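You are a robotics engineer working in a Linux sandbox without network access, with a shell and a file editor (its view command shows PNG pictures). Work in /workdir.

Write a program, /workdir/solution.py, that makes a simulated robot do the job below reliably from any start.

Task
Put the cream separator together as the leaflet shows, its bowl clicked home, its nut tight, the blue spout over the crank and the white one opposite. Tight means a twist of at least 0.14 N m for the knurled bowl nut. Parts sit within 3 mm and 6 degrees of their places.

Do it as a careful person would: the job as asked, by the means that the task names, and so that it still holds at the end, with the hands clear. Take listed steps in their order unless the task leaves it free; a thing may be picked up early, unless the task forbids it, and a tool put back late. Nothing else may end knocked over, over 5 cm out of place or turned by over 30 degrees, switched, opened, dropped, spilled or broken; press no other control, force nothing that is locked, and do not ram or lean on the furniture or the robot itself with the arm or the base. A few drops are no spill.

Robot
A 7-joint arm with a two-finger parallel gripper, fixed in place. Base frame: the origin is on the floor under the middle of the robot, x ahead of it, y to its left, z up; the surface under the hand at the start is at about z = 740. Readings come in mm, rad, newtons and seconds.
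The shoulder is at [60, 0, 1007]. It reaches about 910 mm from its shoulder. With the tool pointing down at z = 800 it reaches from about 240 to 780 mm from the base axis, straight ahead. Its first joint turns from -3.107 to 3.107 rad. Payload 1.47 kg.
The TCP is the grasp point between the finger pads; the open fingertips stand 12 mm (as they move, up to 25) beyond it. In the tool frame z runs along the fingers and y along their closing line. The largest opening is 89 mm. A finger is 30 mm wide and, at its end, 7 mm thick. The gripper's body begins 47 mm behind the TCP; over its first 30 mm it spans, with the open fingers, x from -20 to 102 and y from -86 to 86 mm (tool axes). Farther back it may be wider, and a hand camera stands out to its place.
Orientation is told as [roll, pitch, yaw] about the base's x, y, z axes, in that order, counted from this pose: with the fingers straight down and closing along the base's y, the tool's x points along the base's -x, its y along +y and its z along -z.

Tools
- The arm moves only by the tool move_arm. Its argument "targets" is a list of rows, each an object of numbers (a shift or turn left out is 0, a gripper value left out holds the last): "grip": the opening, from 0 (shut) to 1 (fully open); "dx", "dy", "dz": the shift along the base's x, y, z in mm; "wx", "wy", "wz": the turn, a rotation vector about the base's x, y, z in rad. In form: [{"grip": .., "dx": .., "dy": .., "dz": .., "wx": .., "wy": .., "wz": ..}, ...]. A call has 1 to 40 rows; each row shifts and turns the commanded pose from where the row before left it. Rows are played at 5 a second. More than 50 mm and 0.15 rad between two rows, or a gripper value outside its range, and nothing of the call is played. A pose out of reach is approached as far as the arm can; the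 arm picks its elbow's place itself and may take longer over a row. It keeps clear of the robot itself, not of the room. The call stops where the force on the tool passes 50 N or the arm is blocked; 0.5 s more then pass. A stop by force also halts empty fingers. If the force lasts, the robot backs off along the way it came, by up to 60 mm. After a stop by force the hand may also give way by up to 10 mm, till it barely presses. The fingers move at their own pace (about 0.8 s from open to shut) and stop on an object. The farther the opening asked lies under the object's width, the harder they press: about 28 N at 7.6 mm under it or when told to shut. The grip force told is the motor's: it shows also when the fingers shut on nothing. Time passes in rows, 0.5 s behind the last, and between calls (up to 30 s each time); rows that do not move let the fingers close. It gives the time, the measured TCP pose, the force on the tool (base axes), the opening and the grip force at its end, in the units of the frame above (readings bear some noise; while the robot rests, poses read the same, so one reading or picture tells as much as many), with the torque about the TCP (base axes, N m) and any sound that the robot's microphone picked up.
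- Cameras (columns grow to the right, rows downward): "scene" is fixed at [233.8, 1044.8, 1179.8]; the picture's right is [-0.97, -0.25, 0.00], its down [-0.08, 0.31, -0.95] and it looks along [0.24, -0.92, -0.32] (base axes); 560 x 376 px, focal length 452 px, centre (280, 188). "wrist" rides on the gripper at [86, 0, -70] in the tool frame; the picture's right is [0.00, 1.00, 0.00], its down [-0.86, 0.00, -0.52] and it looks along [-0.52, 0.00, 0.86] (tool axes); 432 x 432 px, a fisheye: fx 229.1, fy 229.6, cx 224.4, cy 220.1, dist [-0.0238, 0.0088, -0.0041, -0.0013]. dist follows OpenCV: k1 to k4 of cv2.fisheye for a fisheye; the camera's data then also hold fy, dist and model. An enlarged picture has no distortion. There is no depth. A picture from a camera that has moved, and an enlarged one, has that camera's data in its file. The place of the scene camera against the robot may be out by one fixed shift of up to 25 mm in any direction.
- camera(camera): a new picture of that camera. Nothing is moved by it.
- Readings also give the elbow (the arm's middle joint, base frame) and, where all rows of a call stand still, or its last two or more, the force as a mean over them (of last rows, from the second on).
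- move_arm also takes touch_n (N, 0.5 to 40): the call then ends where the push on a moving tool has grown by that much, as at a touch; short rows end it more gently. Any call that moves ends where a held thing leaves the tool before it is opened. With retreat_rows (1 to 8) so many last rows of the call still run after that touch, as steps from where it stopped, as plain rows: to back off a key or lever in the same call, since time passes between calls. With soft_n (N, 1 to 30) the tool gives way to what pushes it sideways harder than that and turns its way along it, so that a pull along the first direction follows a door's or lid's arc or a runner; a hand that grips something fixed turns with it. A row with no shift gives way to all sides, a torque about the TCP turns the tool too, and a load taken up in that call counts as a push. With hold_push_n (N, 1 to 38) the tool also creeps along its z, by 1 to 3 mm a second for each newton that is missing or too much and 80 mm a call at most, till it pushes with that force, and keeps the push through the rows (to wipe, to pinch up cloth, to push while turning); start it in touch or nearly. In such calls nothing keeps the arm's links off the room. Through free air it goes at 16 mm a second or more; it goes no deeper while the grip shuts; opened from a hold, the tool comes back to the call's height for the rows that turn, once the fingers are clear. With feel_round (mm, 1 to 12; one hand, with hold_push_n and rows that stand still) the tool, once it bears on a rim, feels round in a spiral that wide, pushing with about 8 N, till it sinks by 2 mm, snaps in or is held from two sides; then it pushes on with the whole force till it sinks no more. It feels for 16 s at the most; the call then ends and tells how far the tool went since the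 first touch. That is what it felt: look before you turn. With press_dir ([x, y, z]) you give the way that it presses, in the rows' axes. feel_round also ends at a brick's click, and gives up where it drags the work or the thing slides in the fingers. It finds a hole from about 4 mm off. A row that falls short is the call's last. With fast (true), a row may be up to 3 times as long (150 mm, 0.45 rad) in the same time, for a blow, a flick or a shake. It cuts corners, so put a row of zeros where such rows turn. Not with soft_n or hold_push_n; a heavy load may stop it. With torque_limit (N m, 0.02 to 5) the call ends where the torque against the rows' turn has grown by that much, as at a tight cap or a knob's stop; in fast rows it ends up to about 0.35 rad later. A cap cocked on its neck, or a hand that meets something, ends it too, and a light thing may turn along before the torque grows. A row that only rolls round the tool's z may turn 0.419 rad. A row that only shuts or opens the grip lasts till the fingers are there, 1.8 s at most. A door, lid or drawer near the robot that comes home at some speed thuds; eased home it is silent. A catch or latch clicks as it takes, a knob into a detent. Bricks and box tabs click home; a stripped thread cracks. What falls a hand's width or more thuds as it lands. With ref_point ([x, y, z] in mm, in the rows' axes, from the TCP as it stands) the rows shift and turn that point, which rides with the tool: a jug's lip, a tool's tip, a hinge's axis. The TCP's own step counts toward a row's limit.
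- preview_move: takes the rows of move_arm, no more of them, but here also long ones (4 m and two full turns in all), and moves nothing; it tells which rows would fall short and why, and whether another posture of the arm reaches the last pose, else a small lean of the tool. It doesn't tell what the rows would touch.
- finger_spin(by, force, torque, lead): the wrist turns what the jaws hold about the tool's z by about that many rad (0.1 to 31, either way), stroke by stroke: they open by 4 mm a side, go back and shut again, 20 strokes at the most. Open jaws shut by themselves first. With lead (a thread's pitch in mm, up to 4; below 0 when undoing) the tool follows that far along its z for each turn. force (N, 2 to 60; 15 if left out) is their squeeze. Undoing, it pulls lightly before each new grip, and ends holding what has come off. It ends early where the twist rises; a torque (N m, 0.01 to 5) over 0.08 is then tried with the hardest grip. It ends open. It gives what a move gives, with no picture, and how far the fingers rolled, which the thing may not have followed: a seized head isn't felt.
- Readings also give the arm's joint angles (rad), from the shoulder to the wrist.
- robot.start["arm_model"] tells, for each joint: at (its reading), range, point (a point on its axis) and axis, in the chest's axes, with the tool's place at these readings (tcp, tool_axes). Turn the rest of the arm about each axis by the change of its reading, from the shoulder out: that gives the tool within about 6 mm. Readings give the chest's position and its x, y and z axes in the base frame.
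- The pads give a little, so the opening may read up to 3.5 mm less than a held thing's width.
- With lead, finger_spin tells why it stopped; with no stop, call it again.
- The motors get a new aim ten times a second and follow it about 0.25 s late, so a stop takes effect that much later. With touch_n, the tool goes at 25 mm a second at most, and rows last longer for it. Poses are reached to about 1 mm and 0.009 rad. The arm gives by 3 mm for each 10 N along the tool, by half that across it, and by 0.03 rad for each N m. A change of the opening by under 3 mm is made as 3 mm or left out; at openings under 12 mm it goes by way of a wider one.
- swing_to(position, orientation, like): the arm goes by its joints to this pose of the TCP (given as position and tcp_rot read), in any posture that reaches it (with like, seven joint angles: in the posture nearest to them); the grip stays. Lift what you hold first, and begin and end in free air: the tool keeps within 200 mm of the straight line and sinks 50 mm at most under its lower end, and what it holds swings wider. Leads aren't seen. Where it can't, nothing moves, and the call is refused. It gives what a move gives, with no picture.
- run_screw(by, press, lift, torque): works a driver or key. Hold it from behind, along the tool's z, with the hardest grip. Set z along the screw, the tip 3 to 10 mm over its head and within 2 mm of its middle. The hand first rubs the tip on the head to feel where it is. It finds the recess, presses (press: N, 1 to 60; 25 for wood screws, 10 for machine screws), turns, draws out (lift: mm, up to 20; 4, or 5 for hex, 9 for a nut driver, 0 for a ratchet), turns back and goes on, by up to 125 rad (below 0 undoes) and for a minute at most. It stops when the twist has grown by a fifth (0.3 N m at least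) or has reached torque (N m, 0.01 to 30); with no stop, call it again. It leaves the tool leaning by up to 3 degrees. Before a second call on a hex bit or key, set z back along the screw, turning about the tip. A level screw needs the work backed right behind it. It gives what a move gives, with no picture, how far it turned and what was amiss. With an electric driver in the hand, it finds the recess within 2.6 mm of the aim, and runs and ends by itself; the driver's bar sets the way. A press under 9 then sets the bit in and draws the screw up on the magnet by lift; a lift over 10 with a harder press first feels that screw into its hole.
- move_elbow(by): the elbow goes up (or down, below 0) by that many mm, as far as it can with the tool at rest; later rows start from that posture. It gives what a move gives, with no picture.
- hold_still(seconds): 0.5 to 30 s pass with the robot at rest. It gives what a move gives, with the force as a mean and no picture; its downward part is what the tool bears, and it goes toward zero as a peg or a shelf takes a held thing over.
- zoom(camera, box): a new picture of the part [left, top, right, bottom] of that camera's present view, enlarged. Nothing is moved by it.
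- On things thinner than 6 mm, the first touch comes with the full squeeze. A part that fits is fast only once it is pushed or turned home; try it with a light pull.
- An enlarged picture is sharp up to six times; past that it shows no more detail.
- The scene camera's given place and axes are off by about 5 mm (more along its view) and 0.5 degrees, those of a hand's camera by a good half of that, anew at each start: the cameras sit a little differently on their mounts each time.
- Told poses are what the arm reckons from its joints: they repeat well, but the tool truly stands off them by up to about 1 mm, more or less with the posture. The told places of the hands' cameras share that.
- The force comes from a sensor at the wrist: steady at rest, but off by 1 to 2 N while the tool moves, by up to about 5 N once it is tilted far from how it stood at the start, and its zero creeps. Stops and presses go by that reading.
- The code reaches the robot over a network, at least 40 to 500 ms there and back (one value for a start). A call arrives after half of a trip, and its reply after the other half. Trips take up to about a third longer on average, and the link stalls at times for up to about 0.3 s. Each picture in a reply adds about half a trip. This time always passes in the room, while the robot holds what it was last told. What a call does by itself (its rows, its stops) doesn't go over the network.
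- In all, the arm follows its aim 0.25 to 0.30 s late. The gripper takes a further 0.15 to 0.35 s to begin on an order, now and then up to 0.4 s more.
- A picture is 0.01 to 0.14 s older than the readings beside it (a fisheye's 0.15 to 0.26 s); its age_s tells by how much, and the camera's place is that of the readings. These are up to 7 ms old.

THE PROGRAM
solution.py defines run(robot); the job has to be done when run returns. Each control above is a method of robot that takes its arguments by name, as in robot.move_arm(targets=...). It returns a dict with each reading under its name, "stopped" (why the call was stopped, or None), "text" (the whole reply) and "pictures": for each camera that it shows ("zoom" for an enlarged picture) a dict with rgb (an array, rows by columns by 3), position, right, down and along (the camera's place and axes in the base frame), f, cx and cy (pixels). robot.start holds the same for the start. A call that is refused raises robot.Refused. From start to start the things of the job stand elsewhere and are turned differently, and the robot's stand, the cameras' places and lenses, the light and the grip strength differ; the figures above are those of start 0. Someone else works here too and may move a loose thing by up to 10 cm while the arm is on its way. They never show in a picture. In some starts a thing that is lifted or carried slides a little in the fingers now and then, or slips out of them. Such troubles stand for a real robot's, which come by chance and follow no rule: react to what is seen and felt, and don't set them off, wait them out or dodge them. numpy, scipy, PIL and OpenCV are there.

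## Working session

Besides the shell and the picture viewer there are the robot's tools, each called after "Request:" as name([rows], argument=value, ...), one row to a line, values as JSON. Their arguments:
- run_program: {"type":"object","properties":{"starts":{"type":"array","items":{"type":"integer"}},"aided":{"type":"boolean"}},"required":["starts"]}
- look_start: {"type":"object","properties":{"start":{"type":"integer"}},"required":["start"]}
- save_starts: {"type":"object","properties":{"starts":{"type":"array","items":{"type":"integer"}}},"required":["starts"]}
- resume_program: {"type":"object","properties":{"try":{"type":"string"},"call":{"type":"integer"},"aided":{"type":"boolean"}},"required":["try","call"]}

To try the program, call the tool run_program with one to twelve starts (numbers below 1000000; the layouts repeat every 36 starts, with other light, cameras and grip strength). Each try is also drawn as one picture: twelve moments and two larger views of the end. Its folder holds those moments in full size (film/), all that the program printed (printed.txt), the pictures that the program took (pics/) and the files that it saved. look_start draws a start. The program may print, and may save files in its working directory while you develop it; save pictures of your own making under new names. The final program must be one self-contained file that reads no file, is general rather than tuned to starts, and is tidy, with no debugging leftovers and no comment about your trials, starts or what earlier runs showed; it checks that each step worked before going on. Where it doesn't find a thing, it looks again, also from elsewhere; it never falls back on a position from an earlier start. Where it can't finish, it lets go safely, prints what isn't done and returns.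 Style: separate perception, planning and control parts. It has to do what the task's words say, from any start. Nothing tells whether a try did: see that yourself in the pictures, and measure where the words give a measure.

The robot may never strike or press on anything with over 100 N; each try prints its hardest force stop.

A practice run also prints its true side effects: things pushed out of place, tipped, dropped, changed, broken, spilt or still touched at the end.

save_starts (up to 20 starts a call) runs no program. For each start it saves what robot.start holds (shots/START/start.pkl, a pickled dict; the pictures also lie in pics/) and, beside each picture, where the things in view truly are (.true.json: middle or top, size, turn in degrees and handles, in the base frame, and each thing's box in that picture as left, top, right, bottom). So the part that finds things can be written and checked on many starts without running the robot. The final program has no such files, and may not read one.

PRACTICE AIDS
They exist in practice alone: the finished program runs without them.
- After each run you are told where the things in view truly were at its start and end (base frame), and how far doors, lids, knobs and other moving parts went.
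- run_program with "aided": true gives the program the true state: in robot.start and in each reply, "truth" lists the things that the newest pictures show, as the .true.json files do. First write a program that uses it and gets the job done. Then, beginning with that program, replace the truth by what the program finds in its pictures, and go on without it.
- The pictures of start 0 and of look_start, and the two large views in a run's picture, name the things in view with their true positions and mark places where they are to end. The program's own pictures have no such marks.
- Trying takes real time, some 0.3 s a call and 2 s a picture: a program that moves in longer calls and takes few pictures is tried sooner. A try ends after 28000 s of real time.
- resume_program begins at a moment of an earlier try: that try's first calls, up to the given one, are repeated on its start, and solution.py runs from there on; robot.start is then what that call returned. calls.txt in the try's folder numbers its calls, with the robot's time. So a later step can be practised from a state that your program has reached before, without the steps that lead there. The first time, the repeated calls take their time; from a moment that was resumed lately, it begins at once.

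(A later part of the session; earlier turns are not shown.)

```bash
cd /workdir; wc -l dev/src/*.py; cat dev/src/10_geometry.py dev/src/20_models.py
```

```text
   99 dev/src/10_geometry.py
  228 dev/src/20_models.py
  282 dev/src/30_vision.py
  191 dev/src/40_survey.py
  199 dev/src/45_closeup.py
  302 dev/src/50_planning.py
  112 dev/src/60_control.py
  222 dev/src/70_handling.py
  230 dev/src/80_job.py
 1865 total
import math
import time
from collections import Counter, namedtuple

import cv2
import numpy as np
from scipy.spatial.transform import Rotation

# ======================================================================== geometry
# Lengths are in mm, angles in rad, forces in N; places are in the robot's base frame.

UP = np.array([0.0, 0.0, 1.0])
TOOL_DOWN = np.diag([-1.0, 1.0, -1.0])


def turn(vector):
    return Rotation.from_rotvec(vector).as_matrix()


def turn_vector(matrix):
    return Rotation.from_matrix(matrix).as_rotvec()


def unit(v):
    return v / np.maximum(np.linalg.norm(v, axis=-1, keepdims=True), 1e-9)


def level(angle):
    """The horizontal unit vector of this bearing."""
    return np.array([math.cos(angle), math.sin(angle), 0.0])


def bearing(v):
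    return math.atan2(v[1], v[0])


def wrap(angle):
    return (angle + math.pi) % (2 * math.pi) - math.pi


def apart(a, b):
    """The horizontal distance between two places."""
    return math.hypot(a[0] - b[0], a[1] - b[1])


def turn_onto(a, b):
    """The least rotation that brings the unit vector a onto b."""
    axis = np.cross(a, b)
    if np.linalg.norm(axis) < 1e-9 and a @ b < 0:
        axis = np.cross(a, [0.6, 0.8, 0.0])
    return turn(unit(axis) * math.atan2(np.linalg.norm(np.cross(a, b)), a @ b))


def lattice(xs, ys, zs):
    """All points with these coordinates."""
    return np.stack(np.meshgrid(xs, ys, zs), -1).reshape(-1, 3).astype(float)


class Pose:
    """A rigid placement: the origin p and the axes R (as columns)."""

    def __init__(self, p, R=None):
        self.p = np.array(p, float)
        self.R = np.eye(3) if R is None else np.array(R, float)

    def __matmul__(self, other):
        return Pose(self.p + self.R @ other.p, self.R @ other.R)

    def inverse(self):
        return Pose(-self.R.T @ self.p, self.R.T)

    def apply(self, points):
        return np.asarray(points, float) @ self.R.T + self.p

    def shifted(self, by):
        return Pose(self.p + by, self.R)

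    def turned(self, rotation):
        """The same place with the axes turned by a rotation of the base frame."""
        return Pose(self.p, rotation @ self.R)

    @property
    def axis(self):
        return self.R[:, 2]

    @property
    def tilt(self):
        return math.acos(np.clip(self.R[2, 2], -1, 1))


def tool_axes(heading):
    """The tool pointing down, with its x (the camera's side) along this bearing."""
    return turn(UP * (heading + math.pi)) @ TOOL_DOWN


def lean(toward, angle):
    """The rotation that swings downward fingers toward this bearing."""
    return turn(-angle * level(toward + math.pi / 2))


# ======================================================================== the things

class Shape:
    """A turned part. Its profile runs from the foot up the outside and down the inside, as rows
    (radius, height, rim, colour of the face that follows); a rim shows as no edge (0), as a sharp one (1),
    only at its far side (2) or only from below (3). Attachments are other shapes fixed to it, each with its pose."""

    def __init__(self, rows, attachments=()):
        self.profile = np.array([row[:2] for row in rows] + [rows[0][:2]], float)
        self.rims = [row[:3] for row in rows if row[2]]
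        self.colours = [row[3] for row in rows]
        self.attachments = attachments
        self.radius, self.height = self.profile.max(0)

    def hides(self, points, eye):
        """Which points the part itself hides from the eye (all in the part's frame)."""
        start, along = self.profile[:-1], np.diff(self.profile, axis=0)
        length = np.linalg.norm(along, axis=1)
        along = along / length[:, None]
        nr, nz = along[:, 1] + 1e-4, -along[:, 0]
        p, d = points[:, None], unit(eye - points)[:, None]
        h = nr * start[:, 0] + nz * (start[:, 1] - p[..., 2])
        a = nr ** 2 * (d[..., :2] ** 2).sum(-1) - (nz * d[..., 2]) ** 2 + 1e-18
        b = nr ** 2 * (p[..., :2] * d[..., :2]).sum(-1) + h * nz * d[..., 2]
        c = nr ** 2 * (p[..., :2] ** 2).sum(-1) - h ** 2
        root = np.sqrt(np.maximum(b * b - a * c, 0))
        hidden = np.zeros(len(points), bool)
        for t in ((root - b) / a, (-root - b) / a):
            hit = p + t[..., None] * d
            r, z = np.hypot(hit[..., 0], hit[..., 1]) - start[:, 0], hit[..., 2] - start[:, 1]
            s = r * along[:, 0] + z * along[:, 1]
            hidden |= ((t > 0.8) & (s >= 0) & (s <= length) & (np.abs(r * nr + z * nz) < 0.02)).any(1)
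        return hidden

    def edges(self, eye, step):
        """Points and tangents along the rims and the side outlines that the eye sees."""
        points, tangents = [np.zeros((0, 3))], [np.zeros((0, 3))]
        for r, z, rim in self.rims:
            a = np.linspace(0, 2 * math.pi, int(np.clip(2 * math.pi * r / step, 16, 180 / step)), endpoint=False)
            a = a[(rim == 1) | (rim == 2) & (np.cos(a - bearing(eye)) < 0) | (rim == 3) & (eye[2] < z)]
            points.append(np.c_[r * np.cos(a), r * np.sin(a), np.full(len(a), z)])
            tangents.append(np.c_[-np.sin(a), np.cos(a), 0 * a])
        for (r0, z0), (r1, z1) in zip(self.profile[:-1], self.profile[1:]):
            if z1 - z0 < 5 or min(r0, r1) == 0:
                continue
            cosine = (r0 + (eye[2] - z0) * (r1 - r0) / (z1 - z0)) / max(math.hypot(eye[0], eye[1]), 1e-6)
            if abs(cosine) < 0.9:
                count = int(np.clip((z1 - z0) / step * math.hypot(*unit(eye)[:2]), 1, 24))
                share = (np.arange(count)[:, None] + 0.5) / count
                for side in (-1, 1):
                    out = level(bearing(eye) + side * math.acos(cosine))
                    low, high = r0 * out + z0 * UP, r1 * out + z1 * UP
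                    points.append(low + share * (high - low))
                    tangents.append(np.tile(unit(high - low), (count, 1)))
        for shape, pose in self.attachments:
            p, t = shape.edges(pose.inverse().apply(eye), step)
            points.append(pose.apply(p))
            tangents.append(t @ pose.R.T)
        points, tangents = np.vstack(points), np.vstack(tangents)
        seen = ~self.hides(points, eye)
        return points[seen], tangents[seen]

    def patches(self, eye):
        """Points spread over the coloured faces that the eye sees, by colour."""
        found = {}
        for (r0, z0), (r1, z1), colour in zip(self.profile[:-1], self.profile[1:], self.colours):
            if colour:
                i = np.arange(12)
                share = 0.2 + 0.6 * i / 11
                r = r0 + share * (r1 - r0)
                points = np.c_[r * np.cos(2.4 * i), r * np.sin(2.4 * i), z0 + share * (z1 - z0)]
                found.setdefault(colour, []).append(points)
        for shape, pose in self.attachments:
            for colour, points in shape.patches(pose.inverse().apply(eye)).items():
                found.setdefault(colour, []).append(pose.apply(points))
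        found = {colour: np.vstack(points) for colour, points in found.items()}
        found = {colour: points[~self.hides(points, eye)] for colour, points in found.items()}
        return {colour: points for colour, points in found.items() if len(points)}

    def distance(self, points):
        """How far points (in the part's frame) lie from the part; below zero inside it."""
        start, along = self.profile[:-1], np.diff(self.profile, axis=0)
        offset = np.c_[np.hypot(points[:, 0], points[:, 1]), points[:, 2]][:, None] - start
        share = np.clip((offset * along).sum(2) / (along ** 2).sum(1), 0, 1)
        distance = np.linalg.norm(offset - share[..., None] * along, axis=2).min(1)
        across = offset[..., 1] / (along[:, 1] + 1e-9)
        crossings = ((across >= 0) & (across < 1) & (across * along[:, 0] > offset[..., 0])).sum(1)
        distance = np.where(crossings % 2, -distance, distance)
        for shape, pose in self.attachments:
            distance = np.minimum(distance, shape.distance(pose.inverse().apply(points)))
        return distance

    def skin(self):
        """Points spread over the part's rims."""
        a = np.linspace(0, 2 * math.pi, 16, endpoint=False)
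        points = [np.c_[r * np.cos(a), r * np.sin(a), np.full(16, z)] for r, z in self.profile[:-1] if r > 0]
        return np.vstack(points + [pose.apply(shape.skin()) for shape, pose in self.attachments])

    def lowest(self, R):
        """How far the part reaches under its origin when it is turned by R."""
        r, z = self.profile.T
        return float(np.max(r * math.hypot(R[2, 0], R[2, 1]) - z * R[2, 2]))


class Block:
    """A box that stands on its origin, as an obstacle."""

    def __init__(self, length, width, height):
        self.half = np.array([length, width, height]) / 2

    def distance(self, points):
        beyond = np.abs(points - UP * self.half[2]) - self.half
        return np.linalg.norm(np.maximum(beyond, 0), axis=1) + np.minimum(beyond.max(1), 0)


def rod(start, end, radii, colour):
    """An attachment: a plain rod between two points of a part."""
    start, end = np.array(start, float), np.array(end, float)
    length = float(np.linalg.norm(end - start))
    shape = Shape([(0, 0, 0, None), (radii[0], 0, 0, colour), (radii[1], length, 0, None), (0, length, 0, None)])
    return shape, Pose(start, turn_onto(UP, unit(end - start)))


BOLT = Shape([(0, 0, 0, None), (4.5, 0, 0, None), (4.5, 1.5, 1, "steel"), (0, 1.5, 0, None)])
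BODY_ROWS = [(0, 0, 0, None), (45, 0, 0, None), (45, 10, 0, None), (33, 30, 0, None), (33, 90, 0, None), (56, 107.5, 0, "red"),
             (56, 135, 1, None), (53.3, 135, 1, None), (52, 134, 0, "red"), (52, 115, 0, "red"), (11, 115, 0, None),
             (11, 123, 1, None), (5, 123, 0, None), (5, 139, 1, None), (3, 141, 1, None), (0, 141, 0, None)]
WHITE_ROWS = [(50, 0, 0, None), (51, 7.5, 0, None), (56, 7.5, 1, "white"), (56, 45.7, 1, "white"), (53, 46, 0, None),
              (51.9, 44.6, 1, None), (52, 29, 0, None), (48, 29, 0, "white"), (31.1, 47.4, 1, None),
              (31, 45, 0, None), (46, 27, 0, None), (46, 0, 0, None)]
BLUE_ROWS = [(50, 0, 0, None), (51, 7.5, 0, None), (56, 7.5, 1, "blue"), (56.1, 33, 1, None), (53.2, 33.2, 1, None),
             (52, 32, 1, "blue"), (52, 12, 0, None), (48, 12, 0, "blue"), (23.3, 29.4, 1, None), (23.2, 27, 0, None),
             (46, 10, 0, None), (46, 0, 0, None)]
PLUG_ROWS = [(5.8, 22, 0, "brass"), (5.8, 88.5, 0, None), (10.9, 88.5, 1, "black"), (10.9, 100.5, 0, None),
             (10.4, 102.5, 2, None), (7, 104.5, 0, "black"), (0, 104.5, 0, None)]

SHAPES = {
    "body": Shape(BODY_ROWS),
    "base": Shape([(5.3, 0, 0, None), (36, 0, 1, None), (36, 10, 1, "steel"), (29.5, 10, 0, None),
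                   (29.5, 14, 1, "steel"), (9, 14, 0, None), (9, 66, 1, None), (8, 67, 1, None), (4, 67, 0, None),
                   (4, 82, 0, None), (3, 83, 1, None), (0, 83, 0, None), (0, 19, 0, None), (5.3, 19, 0, None)]),
    "ring": Shape([(35, 0, 1, None), (35, 3, 1, "orange"), (30.1, 3, 1, None), (30.1, 0, 0, None)]),
    "carrier": Shape([(26, 0, 3, None), (26, 2.5, 1, "steel"), (16.5, 12, 1, "steel"), (12.5, 12, 0, None),
                      (12.5, 41.5, 0, None), (11.2, 44, 1, None), (9.5, 44, 1, None), (9.5, 0, 0, None)]),
    "disc": Shape([(27, 0, 3, None), (27, 1.5, 1, "steel"), (16.5, 12, 1, "steel"), (13.9, 12, 1, None),
                   (13.2, 11.2, 0, None), (13.2, 9.5, 3, None), (16, 9.5, 0, "steel"), (25.5, 0, 0, None)]),
    "top disc": Shape([(27, 0, 3, None), (27, 1.5, 1, "brass"), (16.5, 12, 1, None), (15.5, 12, 0, "brass"),
                       (15.5, 25, 1, None), (13.1, 25, 1, None), (13.1, 9.5, 3, None), (16, 9.5, 0, "brass"),
                       (25.5, 0, 0, None)]),
    "hood": Shape([(34, 0, 1, None), (34, 31.6, 1, "steel"), (19.4, 46.1, 1, None), (19.4, 57.1, 1, "steel"),
                   (9.6, 57.1, 1, None), (9.6, 52, 0, None), (17, 52, 0, None), (17, 45, 0, None), (31, 31, 0, None),
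                   (31, 0, 0, None)]),
    "nut": Shape([(12, 0, 3, None), (12, 2.5, 0, None), (15.7, 2.5, 1, "brass"), (15.7, 14.5, 1, "brass"),
                  (4.25, 14.5, 1, None), (4.25, 0, 3, "brass")]),
    "white spout": Shape(WHITE_ROWS),
    "blue spout": Shape(BLUE_ROWS),
    "chamber": Shape([(50, 0, 0, None), (51, 7, 0, None), (56, 7, 0, None), (56, 10.2, 1, "steel"),
                      (43.8, 10.2, 0, None), (43.8, 47.2, 1, None), (41, 47.2, 1, None), (40, 46.2, 1, None),
                      (40, 23.2, 0, "steel"), (2.7, 23.2, 1, None), (2.7, 20, 0, None), (46, 7, 0, None)]),
    "float": Shape([(0, 0, 0, "brass"), (30, 0, 0, None), (35, 2, 3, None), (35, 6.2, 1, "brass"), (6.5, 9, 0, None),
                    (6.5, 20.2, 1, None), (5.5, 21.2, 1, None), (0, 21.2, 0, None)]),
    "tank": Shape([(7, 0, 0, None), (39, 0, 0, None), (39, 8, 0, None), (46, 9, 0, None), (72.6, 39.2, 1, None),
                   (79.3, 87, 1, None), (77.5, 88, 0, None), (75, 88, 1, "steel"), (69, 40, 0, "steel"),
                   (44, 12, 1, None), (10.9, 12, 0, None), (10.9, 32, 1, None), (7.9, 32, 1, None), (7, 30, 0, None)]),
    "plug": Shape([(0, 0, 0, None), (4.5, 0, 0, None), (5.8, 2, 1, None)] + PLUG_ROWS),
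}

# The same things as they show while they stand in their places: a socket hides the plug's foot.
STANDING = dict(SHAPES, plug=Shape([(0, 22, 0, None)] + PLUG_ROWS))

# The same things with what shows how they are turned: the crank and the tubes lie along their x.
MARKED = {
    "body": Shape(BODY_ROWS, [(BOLT, Pose([x, y, 9.5])) for x in (-56, 56) for y in (-46, 46)]
                  + [rod((58, 0, 65), (84, 0, 65), (8, 8), "black")]),
    "white spout": Shape(WHITE_ROWS, [rod((58, 0, 33.7), (124, 0, 28.4), (9.3, 7.5), "white")]),
    "blue spout": Shape(BLUE_ROWS, [rod((58, 0, 20.8), (124, 0, 14.9), (7.45, 5.95), "blue")]),
}

# The same things with all that the hand has to keep clear of.
OUTLINES = dict(MARKED, body=Shape(BODY_ROWS, [(Block(140, 116, 11), Pose([0, 0, 0])),
                                               (Block(56, 60, 100), Pose([32, 0, 0])),
                                               (Block(30, 20, 76), Pose([72, 0, 0])),
                                               (Block(50, 28, 32), Pose([108, 0, 0]))]))

# The ring on the round block that fills it; four ribs of that block bear the ring.
RING_ON_STAND = Shape([(0, -12, 0, None), (27, -12, 0, None), (27, 3, 0, None), (0, 3, 0, None)],
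                      [(SHAPES["ring"], Pose([0, 0, 0]))])
STAND = Shape([(0, 0, 0, None), (35, 0, 0, None), (35, 12, 0, None), (27, 15, 0, None), (0, 15, 0, None)])
PEG = Shape([(0, 0, 0, None), (15, 0, 0, None), (15, 35, 0, None), (10, 41, 0, None), (0, 41, 0, None)])

# How high over the table a part's foot is while it waits on its peg or stand.
REST_HEIGHT = {"ring": 12.0, "disc": 25.0, "top disc": 25.0, "plug": 12.0}
RACK_HEIGHT = 12.0
TABLE_Z = 740.0

# The tilts at which a part comes to rest when it has fallen over.
FALLEN_TILTS = {"base": [1.99], "carrier": [1.9], "disc": [math.pi], "top disc": [2.03, math.pi],
                "hood": [1.57, math.pi], "nut": [1.57, math.pi], "float": [2.67], "plug": [1.51]}

# The parts in the leaflet's order.
ORDER = (["base", "ring", "carrier"] + ["disc"] * 7
         + ["top disc", "hood", "nut", "white spout", "blue spout", "chamber", "float", "tank", "plug"])

# Where a part belongs: the height of its foot over the table when it is home and when it first meets
# a close fit on its way down, its tube's turn from the crank, and how proud it stands till it is made fast.
Seat = namedtuple("Seat", "home entry turn proud", defaults=(0.0, 0.0))
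SEATS = {
    "base": Seat(123.0, 141, proud=1.7),
    "ring": Seat(133.2, 140),
    "carrier": Seat(137.2, 190),
    "disc": Seat(140.0, 172),
    "top disc": Seat(160.8, 172),
    "hood": Seat(136.2, 143),
    "nut": Seat(194.0, 206, proud=8.2),
    "white spout": Seat(127.8, 136, turn=math.pi),
    "blue spout": Seat(166.0, 174),
    "chamber": Seat(192.0, 200),
    "float": Seat(214.7, 239),
    "tank": Seat(231.0, 239),
    "plug": Seat(243.2, 263),
}
DISC_PITCH = 3.0
THREAD_PITCH = 1.25


def model_of(kind):
    return MARKED.get(kind, SHAPES[kind])
```

```bash
cd /workdir; cat dev/src/30_vision.py dev/src/40_survey.py
```

```text
# ======================================================================== perception: pictures and fits

MOUNT = Pose([86.0, 0.0, -70.0], Rotation.from_matrix(
    np.array([[0, 1, 0], [-0.8555, 0, -0.5178], [-0.5178, 0, 0.8555]]).T).as_matrix())


def finger_reach(gap):
    """How far the fingertips stand beyond the TCP; they swing forward as they shut."""
    return math.sqrt(55.0 ** 2 - (gap / 2 - 9.0) ** 2) - 30.0


def sample(image, uv, method=cv2.INTER_LINEAR):
    flat = np.clip(uv.reshape(-1, 2), -9, 9999)
    block = np.zeros((len(flat) // 256 + 1, 256, 2), np.float32)
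    block.reshape(-1, 2)[:len(flat)] = flat
    values = cv2.remap(image, block, None, method, borderMode=cv2.BORDER_REPLICATE)
    return values.reshape(-1, *image.shape[2:])[:len(flat)].reshape(uv.shape[:-1] + image.shape[2:])


def ramp(values, low, high):
    return np.clip((values - low) / (high - low), 0, 1)


class Rig:
    """What is known of the wrist camera: the fixed offset of its told poses from the arm's,
    how it really sits on its mount, and how the table's wood looks to it."""

    def __init__(self):
        self.offset = np.zeros(6)
        self.seat = Pose([0, 0, 0])
        self.woods = []

    def mount_pose(self, told):
        return Pose(told.p - self.offset[:3], turn(-self.offset[3:]) @ told.R)


class Picture:
    """An undistorted picture of the wrist camera (whose x is right, y down and z along)."""

    def __init__(self, data, rig, tool, gap):
        self.rgb, self.rig, self.gap = np.asarray(data["rgb"]), rig, gap
        self.f, self.centre = data["f"], np.array([data["cx"], data["cy"]]) - 0.5
        axes = np.array([data["right"], data["down"], data["along"]], float).T
        self.told = Pose(data["position"], Rotation.from_matrix(axes).as_matrix())
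        expected = tool @ MOUNT
        self.offset = np.r_[self.told.p - expected.p, turn_vector(self.told.R @ expected.R.T)]
        self.place()
        self.tone = cv2.GaussianBlur(np.sqrt(self.rgb.astype(np.float32) + 8), (0, 0), 0.9)
        self.cache = {}

    def place(self):
        """Sets the camera's and the tool's pose by the rig's present calibration."""
        mount = self.rig.mount_pose(self.told)
        self.camera, self.tool = mount @ self.rig.seat, mount @ MOUNT.inverse()

    def project(self, points, camera=None):
        camera = camera or self.camera
        local = (points - camera.p) @ camera.R
        return self.centre + self.f * local[..., :2] / np.maximum(local[..., 2:], 1e-3)

    def normals(self, points, tangents):
        along = unit(self.project(points + 0.1 * tangents) - self.project(points))
        return np.stack([-along[..., 1], along[..., 0]], -1)

    def scale(self, point):
        """Pixels for each mm at this place."""
        return self.f / max((point - self.camera.p) @ self.camera.axis, 1.0)

    def finger_depths(self):
        """For each pixel, how far along the view a finger is met."""
        if "fingers" not in self.cache:
            rows, columns = np.mgrid[:self.rgb.shape[0]:2, :self.rgb.shape[1]:2]
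            camera = self.tool.inverse() @ self.camera
            rays = np.dstack([(np.dstack([columns, rows]) - self.centre) / self.f, np.ones(rows.shape)]) @ camera.R.T
            tip, half, depths = finger_reach(self.gap), self.gap / 2, np.full(rows.shape, 1e4, np.float32)
            for side in (-1, 1):
                for outer, end in ((half + 9, tip + 0.5), (half + 24, tip - 30)):
                    a = (np.array([-16, side * (half - 0.3), -60]) - camera.p) / (rays + 1e-9)
                    b = (np.array([16, side * outer, end]) - camera.p) / (rays + 1e-9)
                    enter = np.minimum(a, b).max(-1)
                    depths = np.where(enter < np.maximum(a, b).min(-1), np.minimum(enter, depths), depths)
            depths = cv2.resize(cv2.erode(depths.astype(np.float32), np.ones((2, 2))), self.rgb.shape[1::-1],
                                interpolation=cv2.INTER_NEAREST)
            self.cache["fingers"] = np.pad(depths[4:-4, 4:-4], 4)
        return self.cache["fingers"]

    def shows(self, points):
        """Which points lie inside the picture and not behind a finger."""
        depth = (points - self.camera.p) @ self.camera.axis
        return (depth > 10) & (depth < sample(self.finger_depths(), self.project(points), cv2.INTER_NEAREST))

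    def probe(self, image, points, shifts):
        """An image's values at the points (columns) under each of the shifts (rows), and which are in view."""
        own, moved = np.float32((points - self.camera.p) @ self.camera.R), np.float32(shifts @ self.camera.R)
        x, y, depth = (np.add.outer(moved[:, k], own[:, k]) for k in range(3))
        scale = np.float32(self.f) / np.maximum(depth, np.float32(10))
        u, v = x * scale + np.float32(self.centre[0]), y * scale + np.float32(self.centre[1])
        seen = (depth > 10) & (depth < cv2.remap(self.finger_depths(), u, v, cv2.INTER_NEAREST))
        return cv2.remap(image, u, v, cv2.INTER_LINEAR), seen

    def grain(self, blur):
        """Where thin edges lie and how they run (as cos and sin of twice their normal's angle)."""
        blur = round(max(blur, 1.0) * 2) / 2
        if "edges" not in self.cache:
            gx, gy = cv2.Sobel(self.tone, -1, 1, 0) / 8, cv2.Sobel(self.tone, -1, 0, 1) / 8
            field = np.dstack([(gx * gx - gy * gy).sum(2), (2 * gx * gy).sum(2)])
            power = np.linalg.norm(field, axis=2) + 1e-9
            ridge = (power / cv2.dilate(power, np.ones((3, 3)))) ** 2
            self.cache["edges"] = field * (ridge / (power + 0.15 ** 2))[..., None]
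        if blur not in self.cache:
            self.cache[blur] = cv2.GaussianBlur(self.cache["edges"], (0, 0), blur) * (1.6 * blur)
        return self.cache[blur]

    def tints(self):
        """Each pixel's log ratios red/green and blue/green, and its log brightness."""
        if "tints" not in self.cache:
            light = np.log(cv2.GaussianBlur(self.rgb.astype(np.float32), (0, 0), 1.0) + 6)
            self.cache["tints"] = np.dstack([light[..., 0] - light[..., 1], light[..., 2] - light[..., 1],
                                             light.max(2)])
        return self.cache["tints"]

    def colour(self, name):
        """How well each pixel goes with a named colour (0 to 1), judged against the table's wood."""
        if name not in self.cache:
            red, blue, light = np.moveaxis(self.tints() - np.median(self.rig.woods, axis=0), 2, 0)
            neutral = ramp(blue - red, 0.08, 0.2) * ramp(blue - red, 1.0, 0.75)
            rules = {
                "steel": lambda: neutral * ramp(light, -1.9, -1.5),
                "white": lambda: neutral * ramp(light, -0.35, -0.1),
                "black": lambda: ramp(light, -0.7, -1.1) * ramp(blue - red, -0.2, 0.0),
                "blue": lambda: ramp(blue - red, 0.7, 1.0),
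                "brass": lambda: ramp(blue, -0.35, -0.6) * ramp(red + 0.8 * blue, 0.2, 0.0),
                "orange": lambda: ramp(red, 0.3, 0.5) * ramp(blue, -0.05, -0.2) * ramp(red + 0.8 * blue, -0.1, 0.1),
                "red": lambda: ramp(red, 0.2, 0.4) * ramp(blue, -0.15, 0.05),
                "wood": lambda: ramp(blue - red, 0.2, 0.1) * ramp(np.abs(red + 0.8 * blue), 0.2, 0.1),
            }
            self.cache[name] = rules[name]().astype(np.float32)
        return self.cache[name]

    def nearest_edges(self, points, tangents, spread):
        """For each model point: the likeliest edge point across it, the normal, and how clear that edge is."""
        uv, normal = self.project(points), self.normals(points, tangents)
        along = normal[:, ::-1] * [1, -1]
        steps = np.arange(-int(2.5 * spread + 3), int(2.5 * spread + 3) + 1)
        line = uv[:, None] + steps[:, None] * normal[:, None]
        tone = sum(sample(self.tone, line + k * along[:, None]) for k in (-2, 0, 2)) / 3
        slope = np.linalg.norm(tone[:, 2:] - tone[:, :-2], axis=2) / 2
        middle = slope[:, 1:-1]
        worth = ((middle >= slope[:, :-2]) & (middle > slope[:, 2:])) * middle / (middle + 0.15)
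        worth = worth * np.exp(-0.5 * (steps[2:-2] / spread) ** 2)
        best = worth.argmax(1)
        a, b, c = (slope[np.arange(len(best)), best + k] for k in range(3))
        offset = steps[best + 2] + np.clip(0.5 * (a - c) / np.minimum(a - 2 * b + c, -1e-6), -0.5, 0.5)
        return uv + offset[:, None] * normal, normal, (worth.max(1) > 0) * b ** 2 / (b ** 2 + 0.1 ** 2)


def edge_model(shape, pose, picture, step):
    """The edges of a part at this pose that its own body does not hide, in the base frame."""
    points, tangents = shape.edges(pose.inverse().apply(picture.camera.p), step)
    return pose.apply(points), tangents @ pose.R.T


def match(shape, pose, shifts, pictures, tolerance):
    """For each shift of the pose: how well the part's edges and its colours agree with the pictures,
    and how many pictures' worth of it is in view."""
    edge, colour, edge_count, colour_count = np.zeros((4, len(shifts)))
    for picture in pictures:
        if not picture.shows(pose.apply([0, 0, shape.height / 2]) + shifts).any() and len(pictures) > 1:
            continue
        points, tangents = edge_model(shape, pose, picture, max(3.0, 2.5 * tolerance))
        if len(points) < 10:
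            continue
        nx, ny = np.float32(picture.normals(points, tangents).T)
        grain, seen = picture.probe(picture.grain(tolerance * picture.scale(pose.p)), points, shifts)
        agreement = np.clip(grain[..., 0] * (nx * nx - ny * ny) + grain[..., 1] * 2 * nx * ny, -1, 1)
        edge += (agreement * seen).mean(1)
        edge_count += seen.mean(1)
        patches = shape.patches(pose.inverse().apply(picture.camera.p))
        for name, spots in patches.items():
            likeness, seen = picture.probe(picture.colour(name), pose.apply(spots), shifts)
            colour += (likeness * seen).mean(1) / len(patches)
            colour_count += seen.mean(1) / len(patches)
    colour = np.where(colour_count > 0.05, colour / np.maximum(colour_count, 0.05), 0.5)
    return edge / np.maximum(edge_count, 0.8), colour, edge_count


def square(reach, step):
    """Horizontal shifts on a grid."""
    line = np.arange(-reach, reach + step / 2, step)
    return np.stack(np.meshgrid(line, line, [0.0]), -1).reshape(-1, 3)


def best_shift(shape, pose, shifts, pictures, tolerance):
    """The best of the shifted poses, and its score."""
    edge, colour, _ = match(shape, pose, shifts, pictures, tolerance)
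    score = edge * (0.25 + 0.75 * colour)
    return pose.shifted(shifts[score.argmax()]), float(score.max())


def solve_edges(residuals, weights, x, slack, scale):
    """One robust step for parameters x that are expected within their slack of zero."""
    free = np.flatnonzero(slack)
    r = residuals(x)
    jacobian = np.array([(residuals(x + np.eye(len(x))[k] * slack[k] * 1e-3) - r) * 1e3 for k in free]).T
    step = np.zeros(len(free))
    for _ in range(6):
        w = weights / (1 + ((r + jacobian @ step) / scale) ** 2) / (2 * scale) ** 2
        step = -np.linalg.solve(jacobian.T @ (jacobian * w[:, None]) + np.eye(len(free)),
                                jacobian.T @ (w * r) + x[free] / slack[free])
    x = x.copy()
    x[free] += step * slack[free]
    return x


def observe(shape, pose, picture, spread):
    """Model points (in the part's frame) with the picture's edges that are nearest to them."""
    points, tangents = edge_model(shape, pose, picture, 1.5)
    seen = picture.shows(points)
    points, tangents = points[seen], tangents[seen]
    return (pose.inverse().apply(points),) + picture.nearest_edges(points, tangents, spread)


def fit(shape, pose, pictures, slack, reach=1.5):
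    """Refines a pose on the pictures' edges. Slack holds how far it may be off (three shifts, three turns about
    its own axes); reach is how far edges are looked for. Gives the pose and the share of the edges that were found."""
    slack, pivot = np.array(slack, float), pose.apply([0, 0, shape.height / 2])

    def moved(x):
        rotation = turn(pose.R @ x[3:])
        return Pose(pivot + x[:3] + rotation @ (pose.p - pivot), rotation @ pose.R)

    def residuals(x):
        at = moved(x)
        return np.concatenate([((picture.project(at.apply(local)) - found) * normal).sum(1)
                               for picture, (local, found, normal, _) in zip(pictures, seen)])

    x = np.zeros(6)
    widest = max(reach * np.median([picture.scale(pivot) for picture in pictures]), 2.0)
    for spread in np.geomspace(widest, 1.5, 5):
        seen = [observe(shape, moved(x), picture, spread) for picture in pictures]
        weights = np.concatenate([entry[3] for entry in seen])
        if len(weights) < 20:
            return pose, 0.0
        x = solve_edges(residuals, weights, x, slack, 0.5 * spread)
    return moved(x), float(np.mean(weights * np.exp(-0.5 * (residuals(x) / 1.3) ** 2)))


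def calibrate(rig, shape, pose, pictures):
    """Finds how the camera sits on its mount from pictures of one upright thing, taken from several sides.
    Gives that thing's pose and the share of its edges that were found."""
    rig.offset = np.mean([picture.offset for picture in pictures], axis=0)
    mounts = [rig.mount_pose(picture.told) for picture in pictures]
    slack = np.r_[20, 20, 0, 3, 3, 3, [0.005] * 3, [0.12] * (3 * len(pictures))]

    def cameras(x):
        seat = Pose(x[3:6], turn(x[6:9]))
        return [(mount @ seat).shifted(x[9 + 3 * k:12 + 3 * k]) for k, mount in enumerate(mounts)]

    def residuals(x):
        return np.concatenate([((picture.project(pose.apply(local) + x[:3], camera) - found) * normal).sum(1)
                               for picture, camera, (local, found, normal, _) in zip(pictures, cameras(x), seen)])

    x = np.zeros(len(slack))
    seen = []
    for picture in pictures:
        picture.place()
        starts = [best_shift(shape, pose.shifted(UP * rise), square(16, 1.0), [picture], 0.7)[0]
                  for rise in range(-15, 16, 3)]
        alone, _ = max((fit(shape, start, [picture], [5, 5, 5, 0, 0, 0]) for start in starts), key=lambda entry: entry[1])
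        seen.append(observe(shape, alone, picture, 1.5))
    for spread in (12, 4, 2, 1.5, 1.5):
        weights = np.concatenate([entry[3] for entry in seen])
        x = solve_edges(residuals, weights, x, slack, 0.5 * spread)
        if spread < 4:
            for picture, camera in zip(pictures, cameras(x)):
                picture.camera = camera
            seen = [observe(shape, pose.shifted(x[:3]), picture, spread) for picture in pictures]
    weights = np.concatenate([entry[3] for entry in seen])
    rig.seat = Pose(x[3:6], turn(x[6:9]))
    return pose.shifted(x[:3]), float(np.mean(weights * np.exp(-0.5 * (residuals(x) / 1.3) ** 2)))



# ======================================================================== perception: finding things on the table

Thing = namedtuple("Thing", "kind pose score", defaults=(1.0,))

LEAST_SCORE, FAIR_SCORE, SURE_SCORE = 0.14, 0.23, 0.3


def work_area(step):
    """Places on the table that the arm can serve."""
    x, y = np.meshgrid(np.arange(300, 960, step), np.arange(-720, 760, step))
    return np.c_[x.ravel(), y.ravel(), np.full(x.size, TABLE_Z)]


def learn_wood(picture):
    """Notes the commonest tint over the work area, which is the bare table's."""
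    places = work_area(6.0)
    places = places[picture.shows(places) & (places[:, 0] > 340) & (np.abs(places[:, 1]) < 560)]
    tints = sample(picture.tints(), picture.project(places))
    warm = tints[(tints[:, 0] - tints[:, 1] > 0.15) & (tints[:, 2] > 4.2)]
    if len(warm) > 300:
        picture.rig.woods.append(np.median(warm, axis=0))


def dot(radius):
    return cv2.getStructuringElement(cv2.MORPH_ELLIPSE, (2 * radius + 1, 2 * radius + 1))


class Ground:
    """A map of the table's top: where bare wood shows, and how far each place is from what stands
    round the parts (the walls, the leaflet, a jug). As an obstacle, all that counts as high."""

    STEP = 4.0
    CORNER = np.array([0.0, -1000.0])

    def __init__(self, pictures):
        x, y = np.meshgrid(*(self.CORNER[k] + self.STEP * np.arange(n) for k, n in enumerate((290, 500))))
        self.places = np.dstack([x, y, np.full(x.shape, TABLE_Z)])
        wood = np.max([picture.shows(self.places) * sample(picture.colour("wood"), picture.project(self.places))
                       for picture in pictures], axis=0)
        self.bare = cv2.medianBlur(np.uint8(wood > 0.5), 5)
        blocks = cv2.morphologyEx(cv2.morphologyEx(1 - self.bare, cv2.MORPH_CLOSE, dot(3)), cv2.MORPH_OPEN, dot(10))
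        _, labels, sizes, _ = cv2.connectedComponentsWithStats(blocks)
        large = blocks * (sizes[labels, cv2.CC_STAT_AREA] * self.STEP ** 2 > 200 ** 2)
        self.inland = self.STEP * cv2.distanceTransform(1 - large, cv2.DIST_L2, 5)
        self.room = self.rack = None

    def at(self, field, points):
        return sample(field, (points[..., :2] - self.CORNER) / self.STEP)

    def over_rack(self, places):
        """Which places lie over the rack's board."""
        if self.rack is None:
            return np.zeros(len(places), bool)
        board, pose = self.rack
        return np.all(np.abs(pose.inverse().apply(places)[:, :2]) < board.half[:2], axis=1)

    def openness(self, place, radius):
        """How well a place suits a part of this radius (up to 1): there is bare wood round it, unlike round a drawing."""
        circle = (radius + 16) * np.array([level(a) for a in np.arange(24) * math.pi / 12])
        wood = self.at(np.float32(self.bare), place + circle).mean()
        return float(min(1, 0.3 + 2 * wood) * (1 if self.at(self.inland, place[None])[0] > 10 else 0.6))

    def fence_off(self, things):
        """Takes as taboo whatever is neither bare wood, nor one of the things, nor the robot's own side."""
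        free = (self.bare > 0) | ((self.places[..., 0] < 400) & (np.abs(self.places[..., 1]) < 520))
        for thing in things:
            reach = SHAPES[thing.kind].radius + (40 if thing.kind == "body" else 15)
            free |= np.linalg.norm((self.places - middle_of(thing))[..., :2], axis=2) < reach
        taboo = cv2.morphologyEx(np.uint8(~free), cv2.MORPH_OPEN, dot(4))
        self.room = self.STEP * (cv2.distanceTransform(1 - taboo, cv2.DIST_L2, 5)
                                 - 0.3 * cv2.distanceTransform(taboo, cv2.DIST_L2, 5))

    def distance(self, points):
        return self.at(self.room, points)


def rack_under(things):
    """The board that the discs and the plug wait on, as an obstacle."""
    pegs = np.float32([thing.pose.p[:2] for thing in things if thing.kind in ("disc", "top disc", "plug")])
    (x, y), (length, width), degrees = cv2.minAreaRect(pegs)
    return Block(length + 82, width + 82, RACK_HEIGHT), Pose([x, y, TABLE_Z], turn(UP * math.radians(degrees)))


def resting(shape, R, floor, place):
    """The pose of a part that is turned by R and rests at the floor's height, its middle over this place."""
    middle = R @ [0, 0, shape.height / 2]
    return Pose([place[0] - middle[0], place[1] - middle[1], floor + shape.lowest(R)], R)


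def middle_of(thing):
    return thing.pose.apply([0, 0, SHAPES[thing.kind].height / 2])


def floor_under(thing):
    return thing.pose.p[2] - SHAPES[thing.kind].lowest(thing.pose.R)


def is_fallen(pose):
    return pose.tilt > 0.9


def tilts(angles, count):
    """Turns that tilt an upright part by each of the angles, in so many directions."""
    return [turn(angle * level(2 * math.pi * k / count))
            for angle in angles for k in range(1 if angle in (0, math.pi) else count)]


def search(kind, turns, pictures, places):
    """Tries a part resting on each of the places in each of these turns; gives the best few."""
    shape, found, peaks = SHAPES[kind], [], []
    cells = np.floor(places[:, :2] / 70).astype(int) @ [1000, 1]
    for cell in np.unique(cells):
        members = places[cells == cell]
        middle = members.mean(0)
        found += [best_shift(shape, resting(shape, R, middle[2], middle), members - middle, pictures, 3.0) for R in turns]
    for pose, score in sorted(found, key=lambda entry: -entry[1]):
        if score > 0.04 and len(peaks) < 14 and all(apart(pose.p, other.pose.p) > 15 for other in peaks):
            pose, score = best_shift(shape, pose, square(6, 1.0), pictures, 1.0)
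            if pose.tilt > 0.01:
                pose, _ = fit(shape, pose, pictures, [3, 3, 2, 0.1, 0.1, 0], 3.0)
                pose, score = best_shift(shape, pose, square(1, 1.0), pictures, 1.0)
            peaks.append(Thing(kind, pose, score))
    return peaks


def find_turn(thing, pictures):
    """The thing with its crank or tube turned as the pictures show, and how clearly they show it."""
    marks, upright = MARKED[thing.kind], Pose(thing.pose.p, turn_onto(UP, thing.pose.axis))

    def clearness(angle):
        pose = upright @ Pose([0, 0, 0], turn(UP * angle))
        edge, colour, _ = np.mean([match(shape, pose @ at, np.zeros((1, 3)), pictures, 1.0)
                                   for shape, at in marks.attachments], axis=0)
        return float(edge[0] + 0.5 * colour[0])

    angle = max(np.radians(np.arange(0, 360, 0.5)), key=clearness)
    return thing._replace(pose=upright @ Pose([0, 0, 0], turn(UP * angle))), clearness(angle)


def with_turn(thing, pictures):
    return find_turn(thing, pictures)[0] if thing.kind in MARKED else thing


def overlap(a, b):
    return apart(middle_of(a), middle_of(b)) < max(SHAPES[a.kind].radius, SHAPES[b.kind].radius)


def choose(candidates, wanted, known, least):
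    """The best candidates that overlap neither each other nor known things, as many of a kind as are wanted."""
    chosen = []
    for thing in sorted(candidates, key=lambda thing: -thing.score):
        room = wanted[thing.kind] - sum(other.kind == thing.kind for other in chosen)
        if room > 0 and thing.score > least and not any(overlap(thing, other) for other in chosen + known):
            chosen.append(thing)
    return chosen


def survey(pictures, ground, wanted, known=(), mistakes=(), astray=False):
    """Finds the wanted things (a count for each kind) in the pictures, beside those that are known. Till it is
    clearly seen, a part is looked for as it waits, then leaning on something, and if it is astray also fallen over.
    A find counts for less where a close look has proved one like it to be a mistake."""
    def finds(kind, turns, spots):
        for thing in search(kind, turns, pictures, spots):
            doubts = sum(other.kind == kind and apart(other.pose.p, thing.pose.p) < 15 for other in mistakes)
            weight = 0.7 ** doubts * ground.openness(middle_of(thing), SHAPES[kind].radius)
            yield thing._replace(score=thing.score * weight)

    places, known, candidates = work_area(5.0), list(known), []
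    places = places[np.any([picture.shows(places) for picture in pictures], axis=0)]
    for kind in wanted:
        candidates += finds(kind, tilts([0], 1), places + UP * REST_HEIGHT.get(kind, 0))
    places = places[ground.at(ground.inland, places) > 20]
    places = np.vstack([places, places[ground.over_rack(places)] + UP * RACK_HEIGHT])
    for fallen in (False, True)[:1 + astray]:
        sure = choose(candidates, wanted, known, SURE_SCORE)
        for thing in sure + known:
            places = places[np.linalg.norm((places - middle_of(thing))[:, :2], axis=1) > SHAPES[thing.kind].radius + 10]
        for kind in wanted - Counter([thing.kind for thing in sure]):
            if fallen and kind in FALLEN_TILTS:
                candidates += finds(kind, tilts(FALLEN_TILTS[kind], max(16, int(SHAPES[kind].height / 2.2))), places)
            elif not fallen and kind != "body" and (astray or kind not in REST_HEIGHT):
                candidates += finds(kind, tilts([0, 0.32], 10), places)
    return [with_turn(thing, pictures) for thing in choose(candidates, wanted, known, LEAST_SCORE)]


def is_in_doubt(thing, pictures):
    """Whether the pictures show the place of a thing that was never clearly seen, or show it without the thing."""
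    edge, _, count = match(SHAPES[thing.kind], thing.pose, square(3, 1.0), pictures, 1.0)
    return count.max() > 0.7 and (thing.score < FAIR_SCORE or edge.max() < 0.5 * min(thing.score, 0.4))
```

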